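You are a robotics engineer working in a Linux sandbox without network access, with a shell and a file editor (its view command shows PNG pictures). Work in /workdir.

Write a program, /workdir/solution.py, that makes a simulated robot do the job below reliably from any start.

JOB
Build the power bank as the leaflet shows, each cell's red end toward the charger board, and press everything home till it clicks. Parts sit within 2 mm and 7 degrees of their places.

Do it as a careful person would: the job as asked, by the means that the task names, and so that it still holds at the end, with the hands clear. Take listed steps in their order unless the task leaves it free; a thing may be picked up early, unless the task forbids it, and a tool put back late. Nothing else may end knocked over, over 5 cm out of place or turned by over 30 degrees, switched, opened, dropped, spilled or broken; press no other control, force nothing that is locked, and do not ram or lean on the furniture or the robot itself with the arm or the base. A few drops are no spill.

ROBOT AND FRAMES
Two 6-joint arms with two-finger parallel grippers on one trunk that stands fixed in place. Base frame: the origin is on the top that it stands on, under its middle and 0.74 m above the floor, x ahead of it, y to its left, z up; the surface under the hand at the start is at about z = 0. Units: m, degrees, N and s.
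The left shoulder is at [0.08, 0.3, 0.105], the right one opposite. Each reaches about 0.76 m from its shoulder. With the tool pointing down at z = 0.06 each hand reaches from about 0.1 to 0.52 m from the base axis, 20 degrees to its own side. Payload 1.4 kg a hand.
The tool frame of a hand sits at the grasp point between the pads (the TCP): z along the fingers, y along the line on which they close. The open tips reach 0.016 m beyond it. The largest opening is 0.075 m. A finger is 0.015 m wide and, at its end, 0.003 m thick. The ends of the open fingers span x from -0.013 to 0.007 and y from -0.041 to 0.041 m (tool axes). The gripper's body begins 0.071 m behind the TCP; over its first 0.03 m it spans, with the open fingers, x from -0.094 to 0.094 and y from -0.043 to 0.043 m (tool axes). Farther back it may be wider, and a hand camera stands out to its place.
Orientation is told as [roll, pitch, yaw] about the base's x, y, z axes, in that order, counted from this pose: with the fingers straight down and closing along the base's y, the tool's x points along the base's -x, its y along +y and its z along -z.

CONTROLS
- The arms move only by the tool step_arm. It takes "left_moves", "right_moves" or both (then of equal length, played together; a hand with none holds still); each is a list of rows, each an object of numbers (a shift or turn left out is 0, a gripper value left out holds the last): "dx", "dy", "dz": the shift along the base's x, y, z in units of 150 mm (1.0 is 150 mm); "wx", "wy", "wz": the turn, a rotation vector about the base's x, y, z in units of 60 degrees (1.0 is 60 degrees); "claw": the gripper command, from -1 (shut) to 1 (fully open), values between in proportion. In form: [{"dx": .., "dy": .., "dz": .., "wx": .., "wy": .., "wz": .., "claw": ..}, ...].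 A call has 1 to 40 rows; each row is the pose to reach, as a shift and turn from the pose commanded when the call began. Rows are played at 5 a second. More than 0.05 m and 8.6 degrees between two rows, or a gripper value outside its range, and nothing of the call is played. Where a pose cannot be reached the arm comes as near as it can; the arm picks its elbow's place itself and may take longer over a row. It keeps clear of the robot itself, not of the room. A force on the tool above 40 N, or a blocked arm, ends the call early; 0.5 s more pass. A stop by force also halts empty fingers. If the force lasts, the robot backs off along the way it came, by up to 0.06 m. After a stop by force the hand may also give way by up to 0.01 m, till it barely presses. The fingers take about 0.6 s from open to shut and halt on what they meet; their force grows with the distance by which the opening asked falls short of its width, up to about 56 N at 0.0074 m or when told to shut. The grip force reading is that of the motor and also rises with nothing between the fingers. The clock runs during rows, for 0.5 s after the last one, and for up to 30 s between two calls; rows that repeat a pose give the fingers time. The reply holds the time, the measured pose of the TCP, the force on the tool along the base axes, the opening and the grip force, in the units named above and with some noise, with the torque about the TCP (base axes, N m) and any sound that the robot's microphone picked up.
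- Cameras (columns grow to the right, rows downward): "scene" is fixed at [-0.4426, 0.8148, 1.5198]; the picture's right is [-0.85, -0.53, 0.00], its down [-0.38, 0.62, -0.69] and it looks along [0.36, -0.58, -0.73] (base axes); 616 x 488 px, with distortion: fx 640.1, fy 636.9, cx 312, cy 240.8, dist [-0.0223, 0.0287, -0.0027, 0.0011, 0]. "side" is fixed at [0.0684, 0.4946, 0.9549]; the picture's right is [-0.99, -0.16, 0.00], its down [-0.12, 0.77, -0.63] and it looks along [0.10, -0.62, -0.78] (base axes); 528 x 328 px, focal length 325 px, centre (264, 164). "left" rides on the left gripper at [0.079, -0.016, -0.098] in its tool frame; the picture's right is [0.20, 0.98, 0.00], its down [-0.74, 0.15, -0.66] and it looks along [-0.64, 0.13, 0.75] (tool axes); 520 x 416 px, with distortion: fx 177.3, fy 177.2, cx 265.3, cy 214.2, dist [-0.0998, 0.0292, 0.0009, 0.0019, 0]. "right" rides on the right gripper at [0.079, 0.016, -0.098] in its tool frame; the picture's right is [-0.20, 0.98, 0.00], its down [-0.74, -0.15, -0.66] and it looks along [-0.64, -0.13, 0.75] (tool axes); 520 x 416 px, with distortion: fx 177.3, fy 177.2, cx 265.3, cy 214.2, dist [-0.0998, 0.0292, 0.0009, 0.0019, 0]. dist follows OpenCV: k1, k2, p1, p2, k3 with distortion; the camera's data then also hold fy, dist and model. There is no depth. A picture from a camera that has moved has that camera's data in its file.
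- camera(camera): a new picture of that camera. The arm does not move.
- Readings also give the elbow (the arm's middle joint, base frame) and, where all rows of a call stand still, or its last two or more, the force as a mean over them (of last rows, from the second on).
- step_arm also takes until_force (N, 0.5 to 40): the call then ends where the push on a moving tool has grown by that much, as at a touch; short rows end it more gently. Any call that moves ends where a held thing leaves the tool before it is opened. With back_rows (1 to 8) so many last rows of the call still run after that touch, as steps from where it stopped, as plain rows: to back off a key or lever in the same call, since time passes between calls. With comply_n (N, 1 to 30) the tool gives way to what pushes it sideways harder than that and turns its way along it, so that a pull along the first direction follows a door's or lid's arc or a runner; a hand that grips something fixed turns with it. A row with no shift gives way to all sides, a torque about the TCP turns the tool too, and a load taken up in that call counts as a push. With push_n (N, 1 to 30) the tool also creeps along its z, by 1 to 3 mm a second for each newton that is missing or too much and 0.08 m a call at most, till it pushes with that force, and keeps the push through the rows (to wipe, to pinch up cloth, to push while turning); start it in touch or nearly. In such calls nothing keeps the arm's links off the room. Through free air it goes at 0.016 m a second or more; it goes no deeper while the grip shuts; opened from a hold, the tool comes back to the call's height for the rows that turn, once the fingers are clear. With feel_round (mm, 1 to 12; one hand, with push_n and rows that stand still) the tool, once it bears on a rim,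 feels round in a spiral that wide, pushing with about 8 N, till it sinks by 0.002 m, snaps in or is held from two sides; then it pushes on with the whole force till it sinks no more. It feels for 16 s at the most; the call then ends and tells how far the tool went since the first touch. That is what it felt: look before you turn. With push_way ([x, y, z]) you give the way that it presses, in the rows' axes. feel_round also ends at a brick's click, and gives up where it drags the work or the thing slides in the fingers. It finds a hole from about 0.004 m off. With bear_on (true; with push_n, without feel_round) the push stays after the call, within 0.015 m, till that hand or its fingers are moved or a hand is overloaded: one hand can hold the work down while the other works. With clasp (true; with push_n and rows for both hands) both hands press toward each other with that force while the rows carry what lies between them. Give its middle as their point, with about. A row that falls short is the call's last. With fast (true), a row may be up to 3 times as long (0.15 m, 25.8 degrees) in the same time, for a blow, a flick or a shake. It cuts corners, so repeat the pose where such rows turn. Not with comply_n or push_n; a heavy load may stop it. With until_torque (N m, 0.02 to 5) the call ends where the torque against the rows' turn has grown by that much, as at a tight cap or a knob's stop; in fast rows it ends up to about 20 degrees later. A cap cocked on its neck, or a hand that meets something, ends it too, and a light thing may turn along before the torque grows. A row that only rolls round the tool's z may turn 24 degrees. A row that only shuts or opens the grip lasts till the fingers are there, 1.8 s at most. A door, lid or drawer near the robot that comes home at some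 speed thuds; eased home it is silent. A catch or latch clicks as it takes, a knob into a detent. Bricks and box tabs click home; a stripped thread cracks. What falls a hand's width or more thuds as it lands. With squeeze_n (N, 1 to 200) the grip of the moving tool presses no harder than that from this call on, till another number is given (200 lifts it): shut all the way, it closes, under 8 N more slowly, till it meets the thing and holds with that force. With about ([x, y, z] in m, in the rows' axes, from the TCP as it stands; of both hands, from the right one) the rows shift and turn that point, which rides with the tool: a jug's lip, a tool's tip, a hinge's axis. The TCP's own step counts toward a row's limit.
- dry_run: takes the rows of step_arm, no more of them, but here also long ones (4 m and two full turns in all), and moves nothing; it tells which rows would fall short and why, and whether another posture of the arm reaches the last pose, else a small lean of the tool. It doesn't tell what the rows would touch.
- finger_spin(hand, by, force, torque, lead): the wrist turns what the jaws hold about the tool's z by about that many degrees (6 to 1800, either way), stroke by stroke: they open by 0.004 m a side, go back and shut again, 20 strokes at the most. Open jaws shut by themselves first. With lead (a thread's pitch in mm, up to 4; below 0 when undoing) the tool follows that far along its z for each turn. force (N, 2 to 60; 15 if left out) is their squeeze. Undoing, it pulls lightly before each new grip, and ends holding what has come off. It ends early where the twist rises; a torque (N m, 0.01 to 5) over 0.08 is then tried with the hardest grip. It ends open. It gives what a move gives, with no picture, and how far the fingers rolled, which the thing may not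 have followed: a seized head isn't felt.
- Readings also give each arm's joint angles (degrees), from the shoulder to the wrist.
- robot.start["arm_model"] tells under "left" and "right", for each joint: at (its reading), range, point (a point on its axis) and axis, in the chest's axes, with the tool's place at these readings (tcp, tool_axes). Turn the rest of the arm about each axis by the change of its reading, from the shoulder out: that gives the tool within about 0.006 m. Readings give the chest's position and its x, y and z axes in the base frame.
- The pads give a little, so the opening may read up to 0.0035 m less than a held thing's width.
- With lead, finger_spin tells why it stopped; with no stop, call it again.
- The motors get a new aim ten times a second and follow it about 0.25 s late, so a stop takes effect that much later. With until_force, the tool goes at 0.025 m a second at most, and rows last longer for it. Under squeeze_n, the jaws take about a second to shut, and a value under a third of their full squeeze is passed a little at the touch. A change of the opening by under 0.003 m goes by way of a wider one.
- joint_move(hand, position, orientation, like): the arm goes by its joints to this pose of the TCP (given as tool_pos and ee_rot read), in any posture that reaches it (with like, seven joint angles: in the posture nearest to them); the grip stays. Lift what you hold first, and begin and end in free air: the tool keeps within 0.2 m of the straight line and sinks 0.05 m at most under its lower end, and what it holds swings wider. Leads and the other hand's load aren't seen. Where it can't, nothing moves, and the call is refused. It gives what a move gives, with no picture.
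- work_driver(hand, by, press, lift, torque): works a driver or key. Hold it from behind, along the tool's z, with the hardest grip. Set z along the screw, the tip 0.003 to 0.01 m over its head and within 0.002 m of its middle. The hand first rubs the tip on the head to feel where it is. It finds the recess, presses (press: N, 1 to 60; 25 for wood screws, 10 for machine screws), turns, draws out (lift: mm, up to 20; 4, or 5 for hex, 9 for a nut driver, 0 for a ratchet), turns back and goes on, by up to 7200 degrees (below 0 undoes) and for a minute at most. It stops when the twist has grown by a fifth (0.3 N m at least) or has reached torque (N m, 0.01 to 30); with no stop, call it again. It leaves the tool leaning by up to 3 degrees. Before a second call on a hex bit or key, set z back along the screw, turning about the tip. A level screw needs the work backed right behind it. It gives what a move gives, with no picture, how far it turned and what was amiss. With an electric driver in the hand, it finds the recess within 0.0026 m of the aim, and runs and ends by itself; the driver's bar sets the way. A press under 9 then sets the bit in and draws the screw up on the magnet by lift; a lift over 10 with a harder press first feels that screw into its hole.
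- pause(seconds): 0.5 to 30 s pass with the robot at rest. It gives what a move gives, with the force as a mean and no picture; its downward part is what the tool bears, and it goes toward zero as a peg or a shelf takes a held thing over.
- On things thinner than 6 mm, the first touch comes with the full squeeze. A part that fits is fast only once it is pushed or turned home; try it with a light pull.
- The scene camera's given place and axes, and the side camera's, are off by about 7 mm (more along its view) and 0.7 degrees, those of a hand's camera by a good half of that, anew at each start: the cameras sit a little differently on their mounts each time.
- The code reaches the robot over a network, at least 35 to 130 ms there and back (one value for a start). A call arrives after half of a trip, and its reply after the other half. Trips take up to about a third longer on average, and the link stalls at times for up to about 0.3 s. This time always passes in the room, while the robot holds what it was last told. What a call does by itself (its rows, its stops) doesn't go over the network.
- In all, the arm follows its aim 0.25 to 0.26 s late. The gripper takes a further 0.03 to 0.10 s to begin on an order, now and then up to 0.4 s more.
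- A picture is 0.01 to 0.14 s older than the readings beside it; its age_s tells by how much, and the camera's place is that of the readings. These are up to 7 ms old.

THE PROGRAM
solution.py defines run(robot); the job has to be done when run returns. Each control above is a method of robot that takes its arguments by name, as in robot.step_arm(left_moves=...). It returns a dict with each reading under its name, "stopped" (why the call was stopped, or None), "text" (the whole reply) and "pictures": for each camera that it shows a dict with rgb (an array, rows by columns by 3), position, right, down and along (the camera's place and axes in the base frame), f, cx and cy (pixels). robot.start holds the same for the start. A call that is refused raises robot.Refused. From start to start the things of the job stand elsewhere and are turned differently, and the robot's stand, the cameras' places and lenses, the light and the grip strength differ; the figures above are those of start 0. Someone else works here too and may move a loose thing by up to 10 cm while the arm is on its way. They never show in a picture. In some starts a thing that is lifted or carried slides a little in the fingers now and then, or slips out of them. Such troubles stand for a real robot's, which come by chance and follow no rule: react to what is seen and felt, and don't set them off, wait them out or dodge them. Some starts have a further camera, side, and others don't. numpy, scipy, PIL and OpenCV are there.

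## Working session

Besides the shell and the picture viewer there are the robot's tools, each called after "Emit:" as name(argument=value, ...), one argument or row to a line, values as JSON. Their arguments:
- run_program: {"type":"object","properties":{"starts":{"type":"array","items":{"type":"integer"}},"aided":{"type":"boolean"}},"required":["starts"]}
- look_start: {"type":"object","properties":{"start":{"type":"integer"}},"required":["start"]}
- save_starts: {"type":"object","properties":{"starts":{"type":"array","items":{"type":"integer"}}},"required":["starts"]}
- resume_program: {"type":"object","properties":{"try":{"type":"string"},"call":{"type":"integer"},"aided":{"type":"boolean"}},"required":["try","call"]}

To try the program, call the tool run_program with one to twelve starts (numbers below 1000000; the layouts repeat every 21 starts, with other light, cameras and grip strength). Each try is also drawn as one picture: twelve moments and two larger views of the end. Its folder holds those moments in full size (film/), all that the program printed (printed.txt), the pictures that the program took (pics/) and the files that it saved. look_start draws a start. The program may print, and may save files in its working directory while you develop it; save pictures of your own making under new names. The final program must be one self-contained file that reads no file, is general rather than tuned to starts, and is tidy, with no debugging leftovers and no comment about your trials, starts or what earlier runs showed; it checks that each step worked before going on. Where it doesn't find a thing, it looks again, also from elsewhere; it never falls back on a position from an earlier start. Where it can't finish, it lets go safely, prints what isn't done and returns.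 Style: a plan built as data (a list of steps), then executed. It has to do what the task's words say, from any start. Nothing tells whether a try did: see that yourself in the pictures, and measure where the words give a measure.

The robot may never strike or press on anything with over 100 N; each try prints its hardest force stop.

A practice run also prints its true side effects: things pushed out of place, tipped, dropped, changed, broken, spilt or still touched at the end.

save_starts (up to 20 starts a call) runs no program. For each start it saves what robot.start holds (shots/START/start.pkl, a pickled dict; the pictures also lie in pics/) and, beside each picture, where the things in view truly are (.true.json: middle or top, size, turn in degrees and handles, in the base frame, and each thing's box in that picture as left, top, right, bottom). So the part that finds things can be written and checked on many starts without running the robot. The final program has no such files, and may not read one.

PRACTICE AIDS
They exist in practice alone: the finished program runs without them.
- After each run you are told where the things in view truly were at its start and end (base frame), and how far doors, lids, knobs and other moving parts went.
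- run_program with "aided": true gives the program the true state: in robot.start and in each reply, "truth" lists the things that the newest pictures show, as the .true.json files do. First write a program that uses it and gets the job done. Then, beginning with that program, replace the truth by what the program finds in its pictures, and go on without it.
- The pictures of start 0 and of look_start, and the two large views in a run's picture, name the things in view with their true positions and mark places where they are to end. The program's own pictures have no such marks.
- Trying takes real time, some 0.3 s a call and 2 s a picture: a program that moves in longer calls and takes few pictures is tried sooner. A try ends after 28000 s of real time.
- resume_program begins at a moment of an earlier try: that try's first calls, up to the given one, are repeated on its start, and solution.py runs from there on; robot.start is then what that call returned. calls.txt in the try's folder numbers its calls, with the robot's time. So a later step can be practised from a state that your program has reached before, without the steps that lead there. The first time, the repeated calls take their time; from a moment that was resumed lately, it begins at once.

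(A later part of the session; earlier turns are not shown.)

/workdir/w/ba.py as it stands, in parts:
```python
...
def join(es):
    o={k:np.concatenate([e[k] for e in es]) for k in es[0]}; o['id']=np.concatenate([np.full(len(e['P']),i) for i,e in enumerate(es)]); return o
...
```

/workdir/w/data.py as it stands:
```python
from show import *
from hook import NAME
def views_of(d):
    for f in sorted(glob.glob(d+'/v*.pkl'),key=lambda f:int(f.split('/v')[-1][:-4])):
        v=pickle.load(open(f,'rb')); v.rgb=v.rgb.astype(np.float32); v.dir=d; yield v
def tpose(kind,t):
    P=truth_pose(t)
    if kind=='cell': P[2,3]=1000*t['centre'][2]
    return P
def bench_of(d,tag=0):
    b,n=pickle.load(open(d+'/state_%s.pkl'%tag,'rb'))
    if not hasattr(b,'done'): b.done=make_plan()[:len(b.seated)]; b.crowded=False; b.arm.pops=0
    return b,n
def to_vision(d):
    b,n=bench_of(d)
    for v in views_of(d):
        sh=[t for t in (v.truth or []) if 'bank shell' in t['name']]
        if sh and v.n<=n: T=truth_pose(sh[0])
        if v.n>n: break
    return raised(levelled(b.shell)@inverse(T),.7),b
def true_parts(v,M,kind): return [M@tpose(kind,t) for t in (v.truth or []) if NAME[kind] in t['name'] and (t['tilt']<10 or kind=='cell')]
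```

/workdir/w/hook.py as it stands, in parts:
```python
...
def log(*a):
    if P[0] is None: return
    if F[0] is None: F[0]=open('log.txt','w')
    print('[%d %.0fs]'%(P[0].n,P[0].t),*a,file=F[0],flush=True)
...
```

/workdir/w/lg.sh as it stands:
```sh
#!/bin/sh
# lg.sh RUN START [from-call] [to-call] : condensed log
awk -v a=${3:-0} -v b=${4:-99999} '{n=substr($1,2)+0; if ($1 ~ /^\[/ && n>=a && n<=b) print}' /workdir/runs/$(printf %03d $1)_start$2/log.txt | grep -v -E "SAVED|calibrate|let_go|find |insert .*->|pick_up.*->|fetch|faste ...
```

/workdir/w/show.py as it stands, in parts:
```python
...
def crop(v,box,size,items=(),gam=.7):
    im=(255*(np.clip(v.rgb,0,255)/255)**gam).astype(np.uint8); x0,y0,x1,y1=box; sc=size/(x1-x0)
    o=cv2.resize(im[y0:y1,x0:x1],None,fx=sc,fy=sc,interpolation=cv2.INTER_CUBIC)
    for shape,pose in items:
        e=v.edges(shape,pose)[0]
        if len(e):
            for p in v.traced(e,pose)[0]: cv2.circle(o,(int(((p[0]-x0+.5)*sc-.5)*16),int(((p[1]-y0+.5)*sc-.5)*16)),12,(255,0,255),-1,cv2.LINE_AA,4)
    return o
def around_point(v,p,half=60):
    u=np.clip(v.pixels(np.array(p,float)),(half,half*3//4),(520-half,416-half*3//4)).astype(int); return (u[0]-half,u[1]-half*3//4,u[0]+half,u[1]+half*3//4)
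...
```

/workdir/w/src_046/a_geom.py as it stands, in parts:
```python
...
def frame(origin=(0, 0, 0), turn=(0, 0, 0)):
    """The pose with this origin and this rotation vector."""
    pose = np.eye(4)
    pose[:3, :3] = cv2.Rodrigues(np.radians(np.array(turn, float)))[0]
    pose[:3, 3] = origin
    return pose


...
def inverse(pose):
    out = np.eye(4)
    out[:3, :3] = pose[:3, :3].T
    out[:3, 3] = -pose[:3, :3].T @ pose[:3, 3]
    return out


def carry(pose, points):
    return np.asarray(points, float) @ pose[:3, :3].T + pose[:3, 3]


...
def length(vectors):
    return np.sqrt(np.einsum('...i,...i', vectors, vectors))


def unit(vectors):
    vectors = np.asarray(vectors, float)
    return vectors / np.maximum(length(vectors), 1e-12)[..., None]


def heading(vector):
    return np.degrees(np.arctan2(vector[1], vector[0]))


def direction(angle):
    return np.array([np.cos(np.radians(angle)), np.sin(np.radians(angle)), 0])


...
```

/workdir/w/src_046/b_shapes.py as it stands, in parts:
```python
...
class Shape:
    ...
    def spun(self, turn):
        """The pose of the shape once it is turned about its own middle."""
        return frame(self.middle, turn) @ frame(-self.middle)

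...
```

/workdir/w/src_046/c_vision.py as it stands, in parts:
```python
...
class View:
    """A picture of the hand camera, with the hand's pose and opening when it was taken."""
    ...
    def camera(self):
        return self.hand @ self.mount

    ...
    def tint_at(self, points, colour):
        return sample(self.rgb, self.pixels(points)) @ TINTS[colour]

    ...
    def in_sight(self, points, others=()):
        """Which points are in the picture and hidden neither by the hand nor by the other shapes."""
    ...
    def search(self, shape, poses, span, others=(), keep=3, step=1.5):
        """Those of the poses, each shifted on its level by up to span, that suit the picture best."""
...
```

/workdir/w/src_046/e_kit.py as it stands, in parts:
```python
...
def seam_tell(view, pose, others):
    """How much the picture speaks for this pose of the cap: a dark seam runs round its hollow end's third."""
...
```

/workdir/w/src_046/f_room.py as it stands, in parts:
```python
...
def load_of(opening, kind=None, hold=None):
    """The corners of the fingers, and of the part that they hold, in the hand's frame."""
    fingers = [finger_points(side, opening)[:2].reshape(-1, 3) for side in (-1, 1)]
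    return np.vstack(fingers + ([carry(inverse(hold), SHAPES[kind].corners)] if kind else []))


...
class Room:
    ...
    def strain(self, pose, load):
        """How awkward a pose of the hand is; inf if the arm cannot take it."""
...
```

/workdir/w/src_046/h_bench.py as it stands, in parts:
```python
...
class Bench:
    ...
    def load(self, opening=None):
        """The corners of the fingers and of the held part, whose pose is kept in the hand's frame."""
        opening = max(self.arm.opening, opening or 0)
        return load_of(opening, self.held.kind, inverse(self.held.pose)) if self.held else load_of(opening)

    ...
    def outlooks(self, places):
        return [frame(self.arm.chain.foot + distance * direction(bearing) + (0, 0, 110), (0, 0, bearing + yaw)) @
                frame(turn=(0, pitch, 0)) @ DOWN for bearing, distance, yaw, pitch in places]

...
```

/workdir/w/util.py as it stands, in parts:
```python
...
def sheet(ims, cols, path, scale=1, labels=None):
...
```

View /workdir/w/a.png

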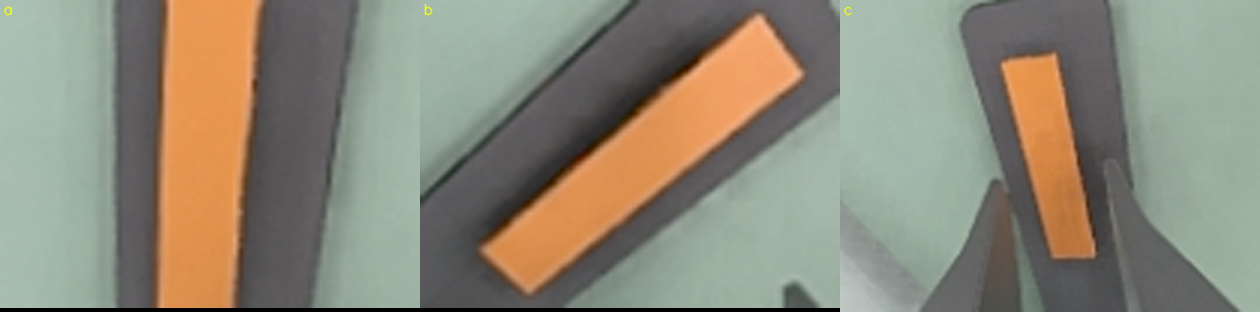

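```bash
cd /workdir
Z=0 W=200 sh w/lg.sh 46 94 165 212; grep -A22 "get_bearings" runs/046_start94/log.txt | cut -c1-80 | head -24; cat w/real.py
```

```text
165 press button cap (0 0 15) -> True 
165 mend 
166 STATE button cap
166 choose_shell display 
184 fused askew(4) (v172 v175 v178 v181 v184) -> (0.32 Fit(P(290.8,-262.8,28.5 h-106.4 t59.9) s0.75 v1.00)) 
184 fused askew(4) (v172 v175 v178 v181 v184) -> (0.44 Fit(P(277.5,-251.0,5.6 h76.8 t89.2) s0.88 v0.40)) 
184 locate None 
199 fused askew(1) (v187 v190 v193 v196 v199) -> (0.25 Fit(P(252.3,-160.2,8.7 h-90.3 t78.4) s0.66 v1.00)) 
199 locate None 
208 locate None 
[69 55s] get_bearings   -> None 
     cell@P(173.7,-409.6,5.4 h60.4 t0.3) 0.75
     cell@P(101.1,-587.3,-1.1 h-13.0 t1.2) 0.63
     cell@P(267.3,-506.2,15.9 h-137.2 t1.8) 0.89
     strap@P(356.3,-635.9,11.2 h113.5 t0.0) 0.56
     strap@P(264.4,-678.2,9.3 h113.6 t0.0) 0.52
     cell@P(474.4,-649.7,5.8 h170.5 t4.1) 0.33
     lid@P(396.6,-313.9,17.0 h-89.9 t0.1) 1.03
     red strip@P(343.6,-131.6,9.0 h-179.5 t0.6) 0.62
     yellow strip@P(390.9,-129.9,1.1 h-179.7 t0.4) 0.84
     cell@P(486.7,-336.3,3.2 h-113.2 t1.4) 0.50
     board@P(256.3,-106.3,14.3 h-89.8 t0.1) 0.43
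     cap@P(410.6,-48.2,-2.5 h6.4 t0.1) 0.68
     black strip@P(438.1,-128.9,6.1 h179.4 t0.0) 0.46
     cell@P(279.8,-207.3,9.6 h0.6 t0.8) 0.56
[69 55s] === SAVED 0 call 69
[69 55s]  choose_shell charger board  -> None 
[69 55s]   find board  -> board@P(256.3,-106.3,14.3 h-89.8 t0.1) 
[75 70s]    fused flat(2) (v72 v75)  -> (0.80 Fit(P(258.1,-106.2,13.6 h-90.0 t0.
[75 70s]   locate board@P(256.3,-106.3,14.3 h-89.8 t0.1)  -> Fit(P(258.1,-106.2,
[78 70s]  choose charger board  -> (board@P(258.1,-106.2,13.6 h-90.0 t0.0) Fit(P
[81 77s]    glide P(258.1,-103.2,28.6 h-90.0 t0.0) None shake=1 -> None err [ 0.
[81 77s]   settle P(258.1,-103.2,28.6 h-90.0 t0.0) within=1.20 -> None err [ 0.1
"""Offline benches rebuilt from stored views."""
from data import *
import time
def real(d,cache={}):
    d='/workdir/runs/'+d; b,n=bench_of(d); V=[v for v in views_of(d) if v.n<=n]
    b.__dict__.pop('bare',None); b.votes=np.zeros((2,*TABLE.shape[:2])); b.room.told=b.arm.told; b.todo=make_plan(); b.loose=[]; b.fumbles=0
    for v in V: v.hand=b.arm.chain.pose(v.joints); v.mount=b.mount
    b.room.measure(V)
    for k,v in enumerate(V): b.notice(v,600*(k<4 or k>=len(V)-12))
    def can_reach(*poses,opening=None):
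        for p in poses:
            j=b.arm.chain.solve(p)
            if j is None or b.room.own_gap(j)<BIAS[0]: return False
        return True
    b.can_reach=can_reach; b.find_shell=lambda:None; b.V=V
    return b
BIAS=[4]
def draw_map(b,extra=()):
    img=np.repeat(b.bare.T[::-1,:,None]*np.uint8(200),3,2); img=cv2.resize(img,None,fx=2.5,fy=2.5,interpolation=0)
    px=lambda p:np.c_[(p[:,0]+62)/2,(97-p[:,1])/2].astype(np.int32)
    for p in b.loose+[Part('shell',b.shell)]: cv2.polylines(img,[cv2.convexHull(px(carry(p.pose,SHAPES[p.kind].corners)))],True,(0,0,255),1)
    for p in extra: cv2.polylines(img,[cv2.convexHull(px(carry(p.pose,SHAPES[p.kind].corners)))],True,(0,160,0),2)
    for q in px(carry(b.room.stand,[(0,y,0) for y in b.room.leaflets])): cv2.circle(img,tuple(q.tolist()),2,(255,0,0),-1)
    return img
if __name__=='__main__':
    ims=[]
    for d in sys.argv[1:]:
        b=real(d); t0=time.time(); out=[]; ex=[]
        if not b.is_handy(b.shell,2.6):
            c=b.choose_shell(None); P=b.resting_place(None,c[0],c[2].hold,c[2].grip) if c else None
            out.append('SHELL '+(str(offset(P,b.shell).round()[[0,1,5]])+str(c[2].reach[:3,3].round()) if c else 'STUCK')+'%.0fs'%(time.time()-t0))
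            if c: ex=[Part('shell',P)]
        ims.append(draw_map(b,ex))
        if ex: b.shell=P
        for step in make_plan():
            mine=sorted([p for p in b.loose if p.kind==step.kind],key=lambda p:-p.worth)
            if not mine: out.append(step.kind+':-'); continue
            p=mine[0]; o=list(itertools.islice(((x[1],x[2],x[0]) for x in itertools.islice(b.options(p,step),100) if b.can_reach(p.pose@x[1].reach)),1)); V=b.vantages(p,[]); b.loose.remove(p)
            tl=lambda pk:round(angle_between(pk.reach[:3,2],-UP)); nv='' if len(V)>5 else '/V%d'%len(V)
            if o and not o[0][1]: out.append('%s%s%s%s'%(step.kind[:2],'/t%d'%tl(o[0][0]) if tl(o[0][0]) else '','/c%.0f'%o[0][2] if o[0][2]>6 else '',nv))
            else: out.append('%s:%s%s'%(step.kind[:3].upper(),'STAGE%d/t%d'%(o[0][1],tl(o[0][0])) if o else 'NONE%s'%p.pose[:2,3].round(),nv))
            b.seated.append(Part(step.kind,frame(step.place)))
        print(d,'%.0fs'%(time.time()-t0),' '.join(out),'| extra',[(p.kind,p.pose[:2,3].round().tolist(),round(p.worth,2)) for p in b.loose],flush=True)
    cv2.imwrite('/workdir/w/a.png',np.hstack(ims))
```

```bash
cd /workdir/w; cat ../src/e_kit.py | sed -n 1,166p; cat > t72.py <<'E'
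from data import *
d='/workdir/runs/046_start94'; b,n=bench_of(d); P=frame((128,-277,0),(0,0,-156)); ims=[];lab=[]
for v in views_of(d):
    s=v.in_sight(carry(P,SHAPES['display'].corners)).mean()
    if s>0.2 and v.n<330:
        ims.append(crop(v,around_point(v,(128,-277,8),50),300)); lab.append('%d %.1f'%(v.n,s))
print(lab); sheet(ims[:12],4,'a.png',labels=lab[:12])
E
python t72.py
```

```text
# ---------------------------------------------------------------- the kit

@dataclass
class Hint:
    """A patch of colour that gives a part away: its sizes, where on the part it lies, and the
    headings that the part may have, counted from the patch's. A faint one counts only for a part that has strayed."""
    colour: str
    long: tuple
    short: tuple
    anchor: tuple
    headings: tuple
    faint: bool = False


def around(*middles, reach=5):
    return tuple(m + d for m in middles for d in (-reach, 0, reach))


def strip_hints(colour):
    return [Hint(colour, (42, 85), (1, 50), (0, 0, 10), around(90, reach=6))]


HINTS = {
    'shell': [Hint('white', (110, 260), (45, 130), (0, 0, 15), around(0, reach=4) + (-9, 9))],
    'lid': [Hint('blue', (120, 225), (45, 105), (0, 0, 5), around(0, 180, reach=4))],
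    'cell': [Hint('green', (38, 90), (10, 40), (4, 0, 0), around(0, 180, reach=8)),
             Hint('red', (8, 36), (4, 26), (-28.5, 0, 0), tuple(range(0, 360, 12)))],
    'strap': [Hint('orange', (45, 90), (7, 36), (0, 0, 5), around(90))],
    'board': [Hint('silver', (9, 30), (7, 24), (-4.5, y, 8), around(0, 90, 180, 270, reach=12)) for y in (-21, 21)],
    'display': [Hint('black', (12, 40), (8, 32), (0, 0, 7.6), tuple(range(0, 360, 24)), True),
                Hint('cyan', (7, 28), (4, 22), (0, 0, 16), tuple(range(0, 180, 12)))],
    'cap': [Hint('blue', (6, 34), (4, 18), (0, 0, 8), (0,)), Hint('blue', (6, 34), (4, 18), (0, 0, 8), tuple(range(0, 360, 30)), True)],
    'red strip': strip_hints('red'), 'yellow strip': strip_hints('yellow'), 'black strip': strip_hints('shade'),
}

# The heights at which a part's underside may lie: on its holder or a tray, or on the table.
LEVELS = {
    'shell': (0,), 'lid': (17.4, 0), 'cell': (0, 5), 'strap': (10, 0), 'board': (13, 0), 'display': (0, 5),
    'cap': (0, 5), 'red strip': (5, 0), 'yellow strip': (5, 0), 'black strip': (5, 0),
}

# The turns about its x and its y with which a part may come to lie when it falls.
TUMBLES = {
    'cell': ((0,), (0, 12, 24)), 'strap': ((0, 12), (0, 25, 50)), 'lid': ((0, 8), (0, 5)), 'board': ((0, 15), (0, 20, 40)),
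    'cap': ((0,), (0, 30, 60, 90)), 'display': ((0, 30, 60, 90), (0, 45, 90)), **dict.fromkeys(STRIPS, ((0, 10, 20), (0, 30, 60, 90))),
}

# Points that show more of a colour than those opposite, and so tell a part's two ends apart.
TELLS = {
    'shell': ('red', PLUS_SIGNS),
    'lid': ('gap', np.array([(x, y, 5.4) for x in (-76, -72) for y in (-1, 3, 7)])),
}

# Dark parts are easily mistaken among the dark holders, and need more evidence.
LEAST_SUPPORT = {'black strip': 0.82}
LEAST_SCORE = {'display': 1.25}
LOOSE = spread(10, 10, 3, 0.3, 0.3, 10)
TILTED = spread(10, 10, 4, 3, 3, 10)
ASKEW = spread(6, 6, 5, 12, 12, 10)


def underside(kind, pose):
    return carry(pose, SHAPES[kind].corners)[:, 2].min()


def lies(kind, strayed):
    """The ways in which a part may lie, but for its heading; the cap may have fallen over from the start."""
    if strayed:
        return [frame(turn=(x, 0, 0)) @ frame(turn=(0, y, 0)) for x, y in itertools.product(*map(either_way, TUMBLES[kind]))]
    return [UPRIGHT, FALLEN] if kind == 'cap' else [UPRIGHT]


def merit(fit):
    return fit.support * fit.seen ** 0.3


def best_fit(view, kind, poses, span, doubt=None, others=(), reach=4):
    """The best fit that starts from one of the poses, or None if the picture bears none out."""
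    shape, fits = LOOKS[kind], []
    doubt = (TILTED if kind == 'cell' else LOOSE) if doubt is None else doubt
    for pose in view.search(shape, poses, span, others, 3 + len(poses) // 100):
        fit = view.fit(shape, pose, doubt, others, reach=reach)
        if fit.support > LEAST_SUPPORT.get(kind, 0.6) and fit.seen > 0.35 and view.likeness(shape, fit.pose, others) > 0.5:
            fits.append(fit)
    return max(fits, key=merit, default=None)


def table_round(view, kind, pose):
    """The share of the ground round a part's foot that is bare table."""
    corners = carry(pose, SHAPES[kind].corners)
    ring = corners + 4 * unit((corners - corners.mean(0)) * (1, 1, 0))
    ring[:, 2] = corners[:, 2].min()
    shown = view.shows_table(ring)[view.in_sight(ring, [(SHAPES[kind], pose)])]
    return shown.mean() if len(shown) else 0.5


def on_its_level(kind, fit, bare):
    """The fit laid flat on one of the part's usual levels, if it is close to that; bare tells table from tray."""
    flat, levels = laid_flat(fit.pose), sorted(LEVELS[kind])
    levels, reach = (levels[:1], 7) if bare > 0.6 else (levels[-1:], 4.5) if bare < 0.2 else (levels, 2.5)
    lack = min((level + 0.7 - underside(kind, flat) for level in levels), key=abs)
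    if abs(lack) > reach or angle_between(flat[:3, 0], fit.pose[:3, 0]) > 6:
        return fit
    return blended(fit, Fit(raised(flat, lack), spread(99, 99, 0.3, 0.2, 0.2, 99), fit.support, fit.seen))


def seam_tell(view, pose, others):
    """How much the picture speaks for this pose of the cap: a dark seam runs round its hollow end's third."""
    eye = unit(carry(inverse(pose), view.camera[:3, 3]))
    arc = np.array([4 * direction(heading(eye) + turn) for turn in range(-40, 41, 20)])
    rings = carry(pose, arc + np.arange(3, 12.1, 0.25)[:, None, None] * UP)
    shades = view.tint_at(rings, 'black').mean(1)
    ridges = shades[4:-4] - (shades[:-8] + shades[8:]) / 2
    return (ridges[:12].max() - ridges[-12:].max()) * length(eye[:2]) ** 2 * view.in_sight(rings[:, 2], others).all()


def bars_tell(view, pose, others):
    """How much the picture speaks for this pose of the display: its bars glow."""
    bars = carry(pose, BARS)
    facing = unit(view.camera[:3, 3] - pose[:3, 3]) @ pose[:3, 2]
    return max(facing - 0.1, 0) * (view.tint_at(bars, 'glow') - 25) @ view.in_sight(bars, others)


# Turns that leave a part's outline as it is, and what tells them apart.
FLIPS = {'cap': ((0, 180), seam_tell), 'display': ((0, 90, 180, 270), bars_tell)}


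def right_way_round(kind, pose, views, others):
    """Of the poses that have this one's outline, that for which the views speak."""
    if kind == 'cell':
        return from_axes(pose[:3, 3], pose[:3, 0], np.cross(UP, pose[:3, 0]), UP)
    turns, evidence = FLIPS.get(kind, ((0,), None))
    poses = [pose @ SHAPES[kind].spun((0, turn, 0)) for turn in turns]
    return max(poses, key=lambda flipped: evidence and sum(evidence(view, flipped, others) for view in views))


def tell(view, kind, pose):
    """How much the picture speaks for this pose, and against the one turned end for end."""
    colour, points = TELLS[kind]
    ends = [carry(pose, points * (s, s, 1)) for s in (1, -1)]
    tints = [view.tint_at(p[seen], colour).mean() if (seen := view.in_sight(p)).sum() >= 3 else np.nan for p in ends]
    return tints[0] - tints[1]


def sightings(view, kind, wanted, doubt=None, reach=4, strayed=False, others=()):
    """Fits of all the parts of a kind that the view shows at places that are wanted; strayed ones may lie anyhow."""
    found, levels = [], LEVELS[kind]
    if strayed:
        doubt, levels = ASKEW, (0, 11, 22) if SHAPES[kind].radius > 20 else (4,)
    for hint in HINTS[kind]:
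        lays = [lie @ frame(-np.array(hint.anchor)) for lie in lies(kind, strayed)]
        for middle, long, short, angle in view.patches(hint.colour, levels[0] + hint.anchor[2] - underside(kind, UPRIGHT), others):
            known = any(SHAPES[kind].distance(carry(inverse(f.pose), middle)) < 5 for f in found)
            suits = hint.long[0] < long < hint.long[1] and hint.short[0] < short < hint.short[1] and strayed >= hint.faint
            if known or not (suits and wanted(middle)):
                continue
            poses = [frame(view.on_level(view.pixels(middle), level - underside(kind, lay)), (0, 0, angle + turn)) @ lay
                     for lay in lays for level in levels for turn in hint.headings]
            fit = best_fit(view, kind, poses, 5 + 0.1 * long, doubt, others, reach)
            if fit and kind in TELLS and tell(view, kind, fit.pose) < 0:
                fit = best_fit(view, kind, [fit.pose @ HALF_TURN], 3, doubt, others, reach)
            if fit and (kind not in TELLS or tell(view, kind, fit.pose) > 12):
                found.append(fit)
    return found


['6 0.4', '21 1.0', '24 1.0', '33 0.8', '36 1.0', '90 1.0', '92 0.8', '95 0.8', '98 0.8', '100 0.8', '102 0.5', '105 0.8', '169 0.4']
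```

View /workdir/w/a.png

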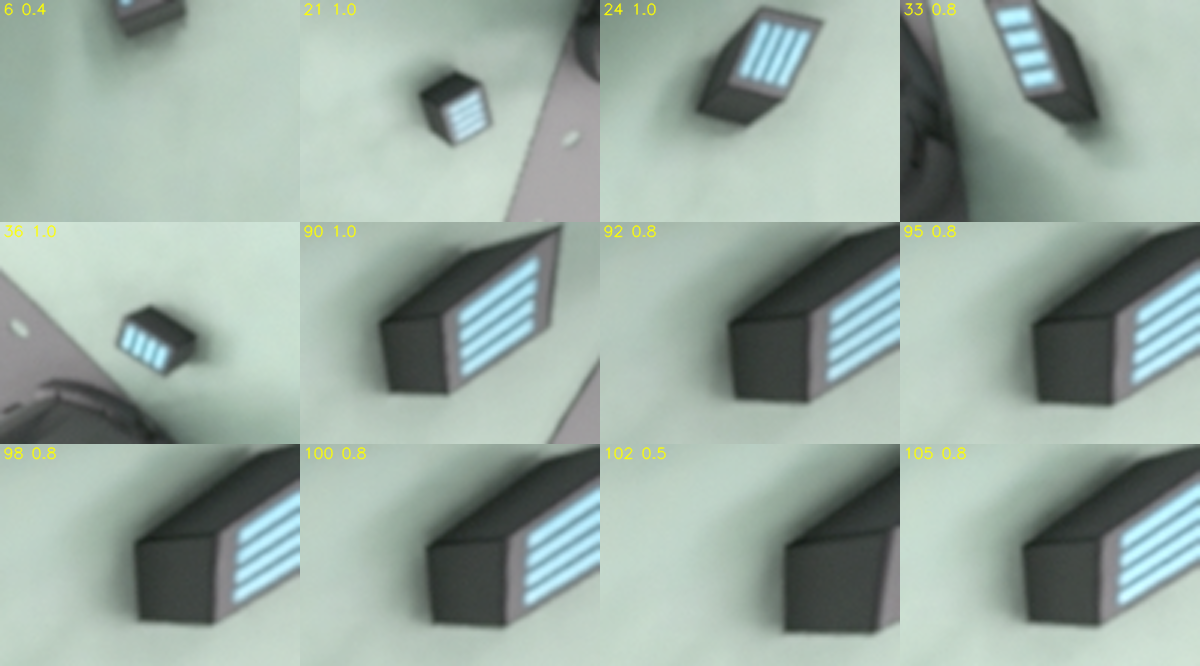

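```bash
cd /workdir/w; grep -n "def in_sight" -A22 ../src/c_vision.py; cat > t73.py <<'E'
from data import *
d='/workdir/runs/046_start94'; b,n=bench_of(d)
G=np.stack(np.meshgrid(np.arange(0,580,20.),np.arange(-720,80,20.),[8],indexing='ij'),-1)[:,:,0]
def cover(places,op):
    c=np.zeros(G.shape[:2],int)
    for pl,p in zip(places,b.outlooks(places)):
        ok=b.room.strain(p,load_of(op))<np.inf
        if not ok: print('unreachable',pl); continue
        v=View(None,b.lens,None,p,b.mount,op)
        s=np.all([v.in_sight((G+o).reshape(-1,3)) for o in ((12,0,8),(-12,0,8),(0,12,8),(0,-12,8),(0,0,-8))],0).reshape(c.shape)
        c+=s&(length(G-v.camera[:3,3])<290)
    return c
def show(c):
    for i in range(len(G))[::-1]: print('%4d '%G[i,0,0]+''.join('#' if length((G[i,j]-b.arm.chain.foot)[:2])<45 else '.' if x==0 else str(min(x,9)) for j,x in list(enumerate(c[i]))[::-1]))
if __name__=='__main__':
    show(cover(FIRST_LOOKS[::2],75)+cover(FIRST_LOOKS[1::2]+FURTHER_LOOKS,15))
E
python t73.py
```

```text
119:    def in_sight(self, points, others=()):
120-        """Which points are in the picture and hidden neither by the hand nor by the other shapes."""
121-        eye, clear = self.camera[:3, 3], self.lens.holds(self.pixels(points))
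122-        hand = [(FINGERS[s], self.hand @ frame((0, s * self.opening / 2, 0))) for s in (-1, 1)]
123-        for shape, pose in hand + [(GRIPPER, self.hand)] + list(others):
124-            middle = carry(pose, shape.middle) - eye
125-            near = clear & (length(np.cross(unit(points - eye), middle)) < shape.radius + 2)
126-            if near.any():
127-                back = inverse(pose)
128-                clear[near] = ~shape.hides(carry(back, eye), carry(back, points[near]), 0.7)
129-        return clear
130-
131-    def edges(self, shape, pose, others=()):
132-        """The shape's edges in sight, and which share of those that face the camera they are."""
133-        edges = shape.edges(carry(inverse(pose), self.camera[:3, 3]))
134-        clear = self.in_sight(carry(pose, edges.points), others)
135-        return edges[clear], clear.sum() / max(len(edges), 1)
136-
137-    def traced(self, edges, pose):
138-        """The edges' pixels, and there the ways along them and into their colour."""
139-        lay = inverse(self.camera) @ pose
140-        pixels, ahead, inside = (self.lens.pixels(carry(lay, edges.points + 0.05 * way))
141-                                 for way in (0, edges.along, edges.inward))
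unreachable (30, 170, 0, 22)
unreachable (-35, 170, 0, 22)
 560 ........................................
 540 ...........1...1111..1..................
 520 ...........112221111..122111111.........
 500 .....11..11122222211.212221111111.......
 480 ....1111111222222221122222211111........
 460 ...1111111222222222211222222111111......
 440 ..11111112222222222221222222211111......
 420 ..1111111122222222221112223332222111....
 400 .111122222233222222211112233322222211...
 380 .111222222222232233221111233332222221...
 360 .111122222222331.34333322133332222222...
 340 11112222223322211233544332133322222221..
 320 11122222133323432434444232232222222211..
 300 11111112334444334445444312323322222211..
 280 11111123455554555445544432212332222221..
 260 111112344555445555555655543333122222211.
 240 111111344554444555545655544433212222211.
 220 111111234544444455445655544433321112211.
 200 111112223334444445445555554432321111111.
 180 111123333333334443433555544432321111111.
 160 111223233333333332223444444433422111111.
 140 1113323333333322.....244444433222111111.
 120 112222222222222.......3334443222211111..
 100 ..112222222221...###..1333333321211111..
  80 ..112222222211..#####..23333332111111...
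  60 ...1222222111...#####..2233332221111....
  40 ...112221111....#####..12223222211......
  20 ...11111111......###....2222222111......
   0 ....1111111.............1222221111......
```

```bash
cd /workdir/w; cat > t74.py <<'E'
from t73 import *
import io,contextlib
base=cover(FIRST_LOOKS[::2],75)+cover(FIRST_LOOKS[1::2]+FURTHER_LOOKS[:-2],15)
r=length((G-b.arm.chain.foot)[...,:2]); want=(r>55)&(r<130)&(G[...,0]>=60)
C=[]
for pl in itertools.product(range(-60,61,15),(150,170,200,230),(-90,-60,60,90),(0,-12,12)):
    p=b.outlooks([pl])[0]; s=b.room.strain(p,load_of(15))
    if s<2.2:
        with contextlib.redirect_stdout(io.StringIO()): C.append((pl,s,cover([pl],15)))
for k in range(2):
    gain=lambda c:((c[2]>0)*want*((base==0)*3+(base==1))).sum()-c[1]
    C.sort(key=gain,reverse=True); print([(c[0],round(c[1],1),round(gain(c))) for c in C[:5]]); base+=C[0][2]
show(base)
E
python t74.py | sed -n '1,2p;20,40p'
```

```text
[((60, 150, -60, -12), np.float64(1.8), 71), ((-45, 150, 60, 0), np.float64(2.1), 71), ((45, 150, -60, 0), np.float64(2.1), 71), ((45, 150, -60, -12), np.float64(1.8), 70), ((30, 150, -60, 0), np.float64(2.1), 69)]
[((-45, 150, 60, 0), np.float64(2.1), 29), ((-60, 150, 60, 0), np.float64(2.1), 27), ((15, 150, -60, 0), np.float64(2.1), 26), ((0, 150, -60, 0), np.float64(2.2), 26), ((-60, 170, 60, 0), np.float64(1.8), 25)]
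 220 111112345654454576556755555544431112211.
 200 111123334445555667656666665543431111111.
 180 111234444444445665654666655543432111111.
 160 112334344444445554444555555544533111111.
 140 122443444444444422222355555544333211111.
 120 12333333333333422222214445554333321111..
 100 ..223333333332222###222444444432321111..
  80 ..11233333332222#####2134444443221111...
  60 ...1222223222112#####212233332221111....
  40 ...112221111..11#####..12223222211......
  20 ...11111111......###....2222222111......
   0 ....1111111.............1222221111......
```

```bash
cd /workdir; grep -E "locate|choose |resting_place|sight_held|grip [0-9]|put_down" runs/046_start91/log.txt | awk '{n=substr($1,2)+0; if (n>=115 && n<=312) print}' | sed -E 's/ +/ /g; s/locate .*->/locate/; s/choose .*Pick/choose Pick/; s/resting_place .*->/rest/; s/ arr -> (True|False) Fit\(P\([^)]*\)//; s/^\[([0-9]+) [0-9]+s\]/\1/; s/put_down.*//' | cut -c1-175
```

```text
120 locate Fit(P(419.5,-352.2,4.7 h60.5 t90.0) s0.83 v1.00) EST (-136.3,-172.7,3.3) y113 t90 TRUE (-134.0,-173.8,4.0) y-92 t90 foot-1
121 choose Pick(P(-4.2,1.1,5.7 h-15.0 t54.0) y0 w8 o12 (0, 54))) 
130 grip 0 15 -> None 6.8 at P(419.3,-347.3,9.0 h75.5 t38.7)
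132 rest P(75.0,-50.0,1.5 h0.0 t12.0) 
135 sight_held v135 s0.94 v0.50) held P(-2.1,0.0,6.8 h180.0 t53.6) EST (149.8,176.8,52.1) y-89 t11 TRUE (148.9,177.3,50.0) y104 t12 foot42
138 grip 18 -> None 17.5 at P(78.2,-51.7,13.3 h179.9 t41.7)
139 
151 locate Fit(P(74.8,-51.6,15.8 h170.2 t0.1) s1.00 v1.00) EST (149.0,179.0,9.3) y82 t179 TRUE (147.8,179.3,8.0) y104 t0 foot0
152 choose Pick(P(2.9,1.7,7.7 h-150.0 t42.0) y0 w8 o20 (0, 138))) 
159 grip 0 15 -> None 7.0 at P(72.5,-48.1,9.2 h-40.2 t42.1)
161 rest P(15.0,-545.0,7.8 h-165.0 t78.0) 
164 sight_held v164 s1.00 v0.47) held P(-2.3,0.0,-7.0 h0.0 t41.9) EST (-348.0,231.1,53.7) y103 t102 TRUE (-349.1,227.0,50.0) y7 t77 foot43
168 grip 18 -> None 17.9 at P(9.4,-546.8,6.2 h-165.0 t36.0)
169 
181 locate Fit(P(-13.2,-556.6,5.0 h18.1 t90.0) s0.97 v1.00) EST (-356.5,248.1,8.9) y114 t91 TRUE (-356.8,244.7,4.0) y11 t90 foot-1
182 choose Pick(P(-4.2,1.1,5.7 h-15.0 t54.0) y0 w8 o12 (0, 54))) 
188 grip 0 15 -> None 6.6 at P(-8.4,-553.9,10.0 h-1.0 t38.5)
190 rest P(75.0,-50.0,1.5 h0.0 t12.0) 
194 sight_held v194 s1.00 v0.42) held P(-3.6,0.0,6.5 h180.0 t53.9) EST (148.0,177.3,51.0) y-89 t12 TRUE (146.9,177.2,48.0) y-132 t13 foot39
197 grip 18 -> None 17.6 at P(76.6,-50.2,13.5 h179.9 t41.9)
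198 
210 locate Fit(P(74.5,-50.1,15.9 h177.8 t0.0) s1.00 v1.00) EST (150.5,179.4,9.3) y89 t179 TRUE (149.8,179.3,8.0) y-130 t0 foot0
211 choose Pick(P(2.3,2.3,7.7 h-135.0 t42.0) y0 w8 o20 (0, 138))) 
217 grip 0 15 -> None 7.0 at P(72.6,-46.4,9.5 h-48.2 t42.1)
219 rest P(120.0,-545.0,7.8 h180.0 t78.0) 
222 sight_held v222 s1.00 v0.47) held P(-1.8,0.0,-6.9 h0.0 t41.9) EST (-341.2,128.0,51.6) y91 t102 TRUE (-341.5,124.2,49.0) y124 t77 foot43
225 grip 18 -> None 18.0 at P(114.7,-544.4,5.9 h180.0 t36.0)
226 
238 locate Fit(P(101.8,-544.8,5.0 h174.6 t90.0) s1.00 v1.00) EST (-343.0,133.3,7.6) y112 t91 TRUE (-342.8,131.1,4.0) y-177 t90 foot-1
239 choose Pick(P(-1.6,0.0,6.3 h180.0 t60.0) y0 w8 o20 (0, 300))) 
245 grip 0 15 -> None 6.8 at P(107.8,-544.5,6.8 h-178.0 t30.0)
247 rest P(210.0,-500.0,4.7 h45.0 t90.0) 
250 sight_held v250 s0.93 v0.39) held P(5.2,0.0,5.0 h180.0 t60.1) EST (-291.8,27.3,46.2) y71 t90 TRUE (-292.1,25.8,44.0) y-136 t90 foot39
253 grip 18 -> None 18.1 at P(215.6,-495.1,6.9 h-135.1 t29.9)
254 
255 grip 21.10 -> None 20.9 at P(228.1,-482.6,39.5 h-135.0 t30.1)
268 locate Fit(P(210.4,-500.8,4.7 h44.8 t89.9) s1.00 v1.00) EST (-291.6,28.2,6.0) y111 t91 TRUE (-291.1,25.9,4.0) y-133 t90 foot-1
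269 choose Pick(P(-1.9,0.0,6.5 h-0.0 t54.0) y0 w8 o20 (0, 54))) 
280 grip 0 15 -> None 6.9 at P(213.7,-496.9,7.2 h45.3 t35.8)
282 rest P(90.0,-50.0,1.5 h0.0 t12.0) 
285 sight_held v285 s1.00 v0.33) held P(-5.3,0.0,4.2 h180.0 t53.8) EST (148.0,164.2,53.3) y-89 t12 TRUE (146.4,164.2,52.0) y-109 t12 foot43
289 grip 18 -> None 17.8 at P(88.4,-50.9,13.2 h180.0 t41.8)
290 
302 locate Fit(P(89.2,-50.4,0.7 h142.0 t0.2) s1.00 v1.00) EST (150.5,164.7,9.0) y53 t1 TRUE (149.4,164.3,8.0) y-109 t0 foot0
305 choose Pick(P(1.7,0.0,8.5 h180.0 t35.0) y0 w8 o20 ())) 
311 grip 0 15 -> None 6.8 at P(87.1,-48.0,9.6 h-37.8 t35.1)
```

```bash
cd /workdir/w; cat > t75.py <<'E'
from data import *
d='/workdir/runs/046_start91'; ims=[];lab=[]
for v in views_of(d):
    for a,b_,p in ((140,151,(74.8,-51.6,.7)),(199,210,(74.5,-50.1,.7)),(291,302,(89.2,-50.4,.7))):
        if a<=v.n<=b_:
            P=frame(p); F=P@SHAPES['cap'].spun((0,180,0))
            ims.append(crop(v,around_point(v,carry(P,(0,0,7)),20),300)); lab.append('%d %.1f'%(v.n,seam_tell(v,P,[])))
sheet(ims[:12],4,'a.png',labels=lab[:12])
E
python t75.py
```

```text
(no output)
```

View /workdir/w/a.png

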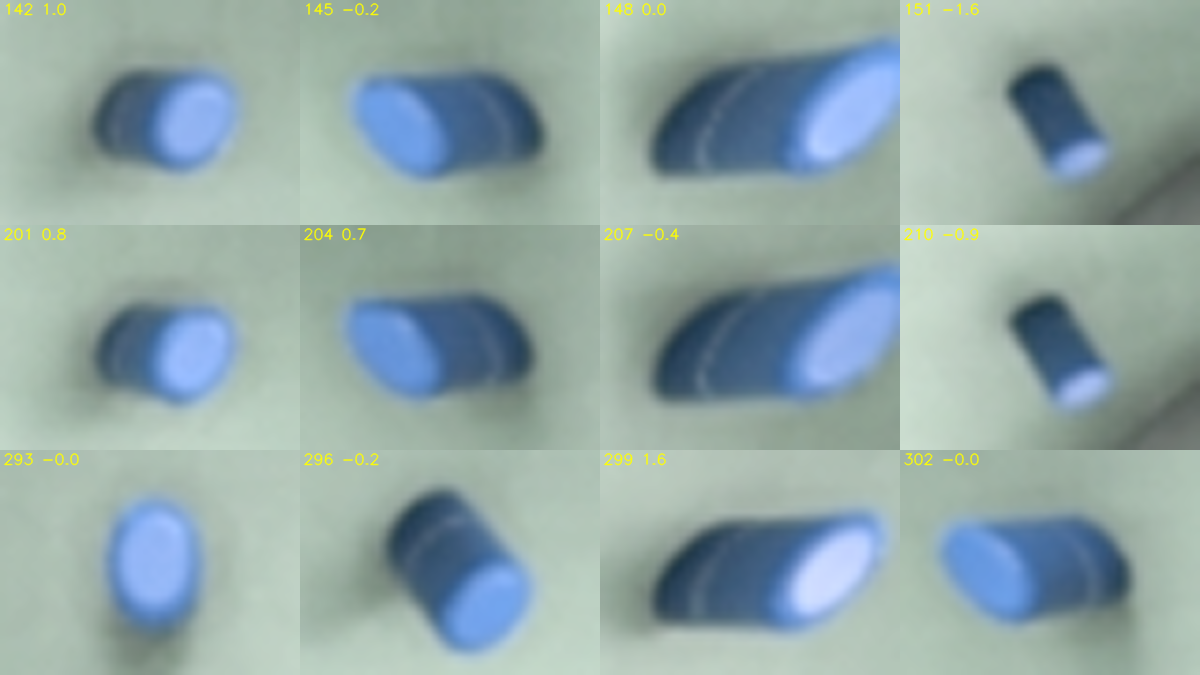

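```bash
cd /workdir/w; cat > t76.py <<'E'
from data import *
import re
def ridge(view,pose,others=()):
    eye = unit(carry(inverse(pose), view.camera[:3, 3]))
    arc = np.array([4 * direction(heading(eye) + turn) for turn in range(-40, 41, 20)])
    rings = carry(pose, arc + np.arange(3, 12.1, 0.25)[:, None, None] * UP)
    shades = view.tint_at(rings, 'black').mean(1)
    return shades[4:-4] - (shades[:-8] + shades[8:]) / 2, length(eye[:2]) ** 2 * view.in_sight(rings[:, 2], others).all()
for d in sorted(glob.glob('/workdir/runs/03[5-9]_start*')+glob.glob('/workdir/runs/046_start*')):
    if not glob.glob(d+'/log.txt'): continue
    ns=[]
    for l in open(d+'/log.txt'):
        if 'fused' in l: ns=re.findall(r'v(\d+)',l.split('->')[0])
        if re.search(r'locate cap.*-> Fit',l) and ns:
            V=[pickle.load(open(f'{d}/v{n}.pkl','rb')) for n in ns if glob.glob(f'{d}/v{n}.pkl')]
            if not V: continue
            fs=[f for v in V for k,f in v.fits[-3:] if k=='cap']
            t=[t for v in V for t in v.truth or [] if 'button cap' in t['name']]
            if not fs or not t: continue
            t=t[-1]; P=max(fs,key=merit).pose
            if t['tilt']<20 and P[2,2]<0: P=P@SHAPES['cap'].spun((0,180,0))
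            a=b=c=0
            for v in V:
                v.rgb=v.rgb.astype(np.float32); r,w=ridge(v,P); a+=w*(r[:12].max()-r[-12:].max()); b+=w*(abs(r[:12]).max()-abs(r[-12:]).max()); c+=w*(np.ptp(r[:12])-np.ptp(r[-12:]))
            print(d[-11:],len(V),'tilt',t['tilt'],'old %.1f abs %.1f ptp %.1f'%(a,b,c))
E
python t76.py | awk '{printf "%s %s t%s %s/%s/%s | ", $1,$2,$4,$6,$8,$10} NR%3==0{print ""}' | sed 's/start//g'
```

```text
036_22 2 t0 -0.4/1.3/2.1 | 036_24 2 t0 -16.2/-1.7/-1.6 | 036_26 2 t0 -31.4/-27.0/-47.7 | 
036_27 2 t0 0.9/0.9/1.5 | 036_28 2 t90 44.3/44.3/67.4 | 036_28 2 t90 42.2/41.1/63.7 | 
036_28 2 t90 32.9/32.9/51.6 | 036_28 2 t90 41.9/38.3/62.3 | 036_28 2 t0 0.9/1.1/2.3 | 
036_29 2 t0 0.9/2.5/3.4 | 036_32 2 t0 1.3/2.9/6.1 | 036_33 2 t0 3.6/5.6/9.2 | 
036_37 2 t0 1.2/1.6/3.0 | 036_40 2 t0 1.0/4.0/6.6 | 036_40 2 t0 1.5/2.8/4.5 | 
036_40 2 t0 0.1/1.4/2.5 | 036_40 2 t0 0.5/1.5/3.4 | 036_40 2 t0 0.2/1.5/3.9 | 
036_40 2 t0 1.5/2.8/5.2 | 036_40 2 t0 0.2/2.3/5.0 | 036_40 2 t0 1.1/1.9/3.7 | 
036_40 2 t0 2.0/1.0/-0.7 | 036_40 2 t0 1.0/1.0/0.8 | 036_40 2 t0 0.1/1.0/1.9 | 
036_40 2 t0 0.6/1.0/2.8 | 036_40 2 t0 0.8/1.0/2.9 | 036_40 2 t0 1.1/0.3/-1.1 | 
036_40 2 t0 1.4/0.5/-1.1 | 036_40 2 t0 2.0/1.9/1.6 | 036_40 2 t0 0.4/0.3/-1.4 | 
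036_40 2 t0 1.2/-0.0/-2.7 | 036_40 2 t0 1.5/1.5/2.7 | 036_40 2 t0 1.1/1.1/1.0 | 
036_40 2 t0 1.6/0.4/-1.3 | 036_40 2 t0 0.7/0.7/2.8 | 036_40 2 t0 0.8/0.8/2.3 | 
036_40 2 t0 2.5/1.0/-2.0 | 036_40 2 t0 1.1/-0.0/-1.7 | 036_40 2 t0 1.2/1.2/2.3 | 
036_40 2 t0 0.3/1.0/3.0 | 036_40 2 t0 2.0/1.8/1.5 | 036_40 2 t0 2.1/1.8/1.1 | 
036_40 2 t0 2.4/1.7/0.9 | 036_40 2 t0 1.8/1.8/2.4 | 036_40 2 t0 0.3/0.3/-0.5 | 
036_40 2 t0 0.7/0.7/0.8 | 036_40 2 t0 0.7/0.7/0.8 | 036_40 2 t0 1.9/1.5/0.7 | 
036_40 2 t0 1.3/-0.3/-3.0 | 036_40 2 t0 0.2/2.1/3.6 | 036_40 2 t0 1.0/1.0/1.9 | 
036_40 2 t0 1.5/1.5/1.1 | 036_40 2 t0 0.8/0.8/1.0 | 036_40 2 t0 1.0/1.0/1.3 | 
036_40 2 t0 0.9/-0.1/-2.4 | 036_40 2 t0 0.2/0.9/2.3 | 036_40 2 t0 0.8/0.3/-0.8 | 
036_40 2 t0 1.3/3.3/4.9 | 036_40 2 t0 0.3/0.6/0.8 | 036_40 2 t0 0.3/0.8/2.0 | 
036_40 2 t0 1.6/0.1/-1.7 | 036_40 2 t0 0.4/0.9/2.4 | 036_40 2 t0 0.4/-0.1/-1.7 | 
036_40 2 t0 1.4/1.4/3.1 | 036_40 2 t0 0.8/2.4/4.1 | 036_40 2 t0 1.7/2.2/4.3 | 
036_40 2 t0 0.3/1.4/2.8 | 036_40 2 t0 1.0/-0.6/-2.8 | 036_40 2 t0 1.7/1.2/0.8 | 
036_40 2 t0 0.1/-0.5/-2.4 | 036_40 2 t0 1.9/1.2/-0.1 | 036_40 2 t0 0.2/1.2/3.0 | 
036_40 2 t0 1.2/0.3/-1.2 | 036_40 2 t0 1.8/0.3/-2.2 | 036_40 2 t0 0.8/0.8/1.8 | 
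036_40 2 t0 0.7/-0.0/-1.9 | 036_40 2 t0 2.7/1.3/-0.7 | 036_40 2 t0 1.4/1.4/1.9 | 
036_40 2 t0 1.6/1.6/3.7 | 036_40 2 t0 -0.1/0.1/1.1 | 036_40 2 t0 1.0/1.0/1.0 | 
036_40 2 t0 0.6/2.0/4.1 | 036_40 2 t0 0.5/-0.3/-2.3 | 036_40 2 t0 1.8/1.8/1.9 | 
036_40 2 t0 0.7/0.7/1.9 | 036_40 2 t0 1.1/0.2/-1.9 | 036_40 2 t0 0.9/0.0/-1.5 | 
036_40 2 t0 1.3/1.8/4.0 | 036_40 2 t0 0.9/0.9/2.6 | 036_40 2 t0 1.2/1.2/1.8 | 
036_40 2 t0 1.4/1.4/1.9 | 036_40 2 t0 1.7/1.7/1.8 | 036_40 2 t0 1.6/1.6/3.9 | 
036_40 2 t0 1.3/1.3/2.5 | 036_40 2 t0 0.6/0.6/0.5 | 036_40 2 t0 1.1/1.3/2.9 | 
036_40 2 t0 0.3/0.3/2.1 | 036_40 2 t0 1.8/1.2/-0.2 | 036_40 2 t0 2.3/1.1/-0.5 | 
036_40 2 t0 1.4/1.4/1.8 | 038_25 2 t0 0.7/1.2/2.4 | 038_35 2 t0 -0.9/-0.2/-0.1 | 
038_39 2 t0 2.4/-1.6/-3.5 | 038_39 2 t0 0.9/0.9/1.0 | 038_42 2 t0 -6.8/-6.1/-11.4 | 
038_43 2 t0 0.5/2.1/3.0 | 038_44 2 t0 0.7/1.3/3.4 | 038_45 2 t0 -9.7/3.2/7.7 | 
038_49 2 t90 21.1/20.9/32.5 | 038_49 2 t90 27.6/25.1/38.2 | 038_49 2 t0 -0.1/1.3/2.2 | 
038_50 2 t0 8.4/16.0/24.4 | 038_51 2 t0 5.6/3.7/1.3 | 038_58 2 t0 -0.6/1.7/2.6 | 
038_61 2 t0 0.4/2.1/3.8 | 039_46 2 t0 -0.6/0.3/0.6 | 039_46 4 t0 0.7/4.5/7.3 | 
039_47 2 t0 -0.0/2.3/3.5 | 039_48 2 t0 4.8/8.1/12.8 | 039_48 2 t0 1.0/3.2/5.3 | 
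039_48 4 t0 4.1/-2.0/-2.4 | 039_48 4 t90 -5.8/17.5/29.0 | 039_48 4 t90 65.2/63.7/94.3 | 
039_52 2 t0 1.0/2.8/5.6 | 039_52 4 t0 1.9/5.1/7.1 | 039_53 2 t0 1.0/1.0/1.0 | 
039_53 4 t0 5.5/7.6/10.9 | 039_53 4 t0 4.0/4.5/5.6 | 039_53 4 t0 -2.7/-10.1/-14.5 | 
039_53 4 t0 5.0/7.7/11.2 | 039_54 2 t0 0.3/0.4/1.2 | 039_55 2 t0 0.4/1.5/1.8 | 
039_57 2 t0 0.1/0.9/2.0 | 039_57 4 t89 -4.0/3.6/17.4 | 039_57 4 t90 -8.7/-9.8/-11.8 | 
039_59 2 t0 -0.1/0.0/0.8 | 039_59 4 t0 -0.9/1.2/1.1 | 039_59 4 t0 -2.7/-0.0/1.7 | 
039_59 4 t0 -0.1/1.7/2.0 | 039_59 4 t0 -0.7/0.8/2.7 | 039_59 4 t90 -0.4/8.2/6.3 | 
039_62 2 t0 -0.4/1.3/2.9 | 039_62 4 t110 -38.8/-18.9/-10.1 | 039_62 5 t110 -15.7/1.7/12.8 | 
039_62 4 t110 -125.2/-123.0/-186.5 | 039_63 2 t0 -0.5/0.3/0.3 | 039_63 2 t0 -0.7/-0.1/0.5 | 
039_63 4 t90 28.1/13.3/12.5 | 039_63 4 t90 -27.4/-20.2/-31.5 | 039_66 2 t0 3.5/11.3/17.2 | 
46_101 2 t0 1.3/2.9/5.3 | 46_104 2 t0 -1.0/0.5/1.6 | 046_84 2 t0 -5.7/-3.0/-6.0 | 
046_85 2 t0 1.5/1.5/2.5 | 046_87 2 t0 3.8/11.0/18.4 | 046_90 2 t0 2.4/7.6/9.9 | 
046_91 2 t90 32.2/32.0/47.3 | 046_91 4 t0 7.7/8.0/5.9 | 046_91 4 t90 -59.5/-57.1/-87.5 | 
046_91 4 t0 4.6/3.2/3.7 | 046_91 4 t90 -41.0/-19.3/-29.5 | 046_91 4 t90 29.1/17.7/38.2 | 
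046_91 4 t0 3.8/6.0/6.9 | 046_92 2 t0 0.0/1.1/1.6 | 046_94 2 t0 1.7/3.2/5.8 | 
046_95 3 t0 3.3/0.9/-1.8 | 046_97 2 t0 -0.3/-0.3/-0.2 | 046_99 2 t0 -4.3/0.4/0.1 | 
```

```bash
cd /workdir/w; cat > t75.py <<'E'
from data import *
d='/workdir/runs/046_start91'; ims=[];lab=[]
for v in views_of(d):
    for a,b_,p in ((170,181,(-6,-554,4)),(227,238,(109,-545,4)),(256,268,(215,-495,4))):
        if a<=v.n<=b_: ims.append(crop(v,around_point(v,p,24),240)); lab.append('%d'%v.n)
sheet(ims[:12],4,'a.png',labels=lab[:12])
E
python t75.py
```

```text
(no output)
```

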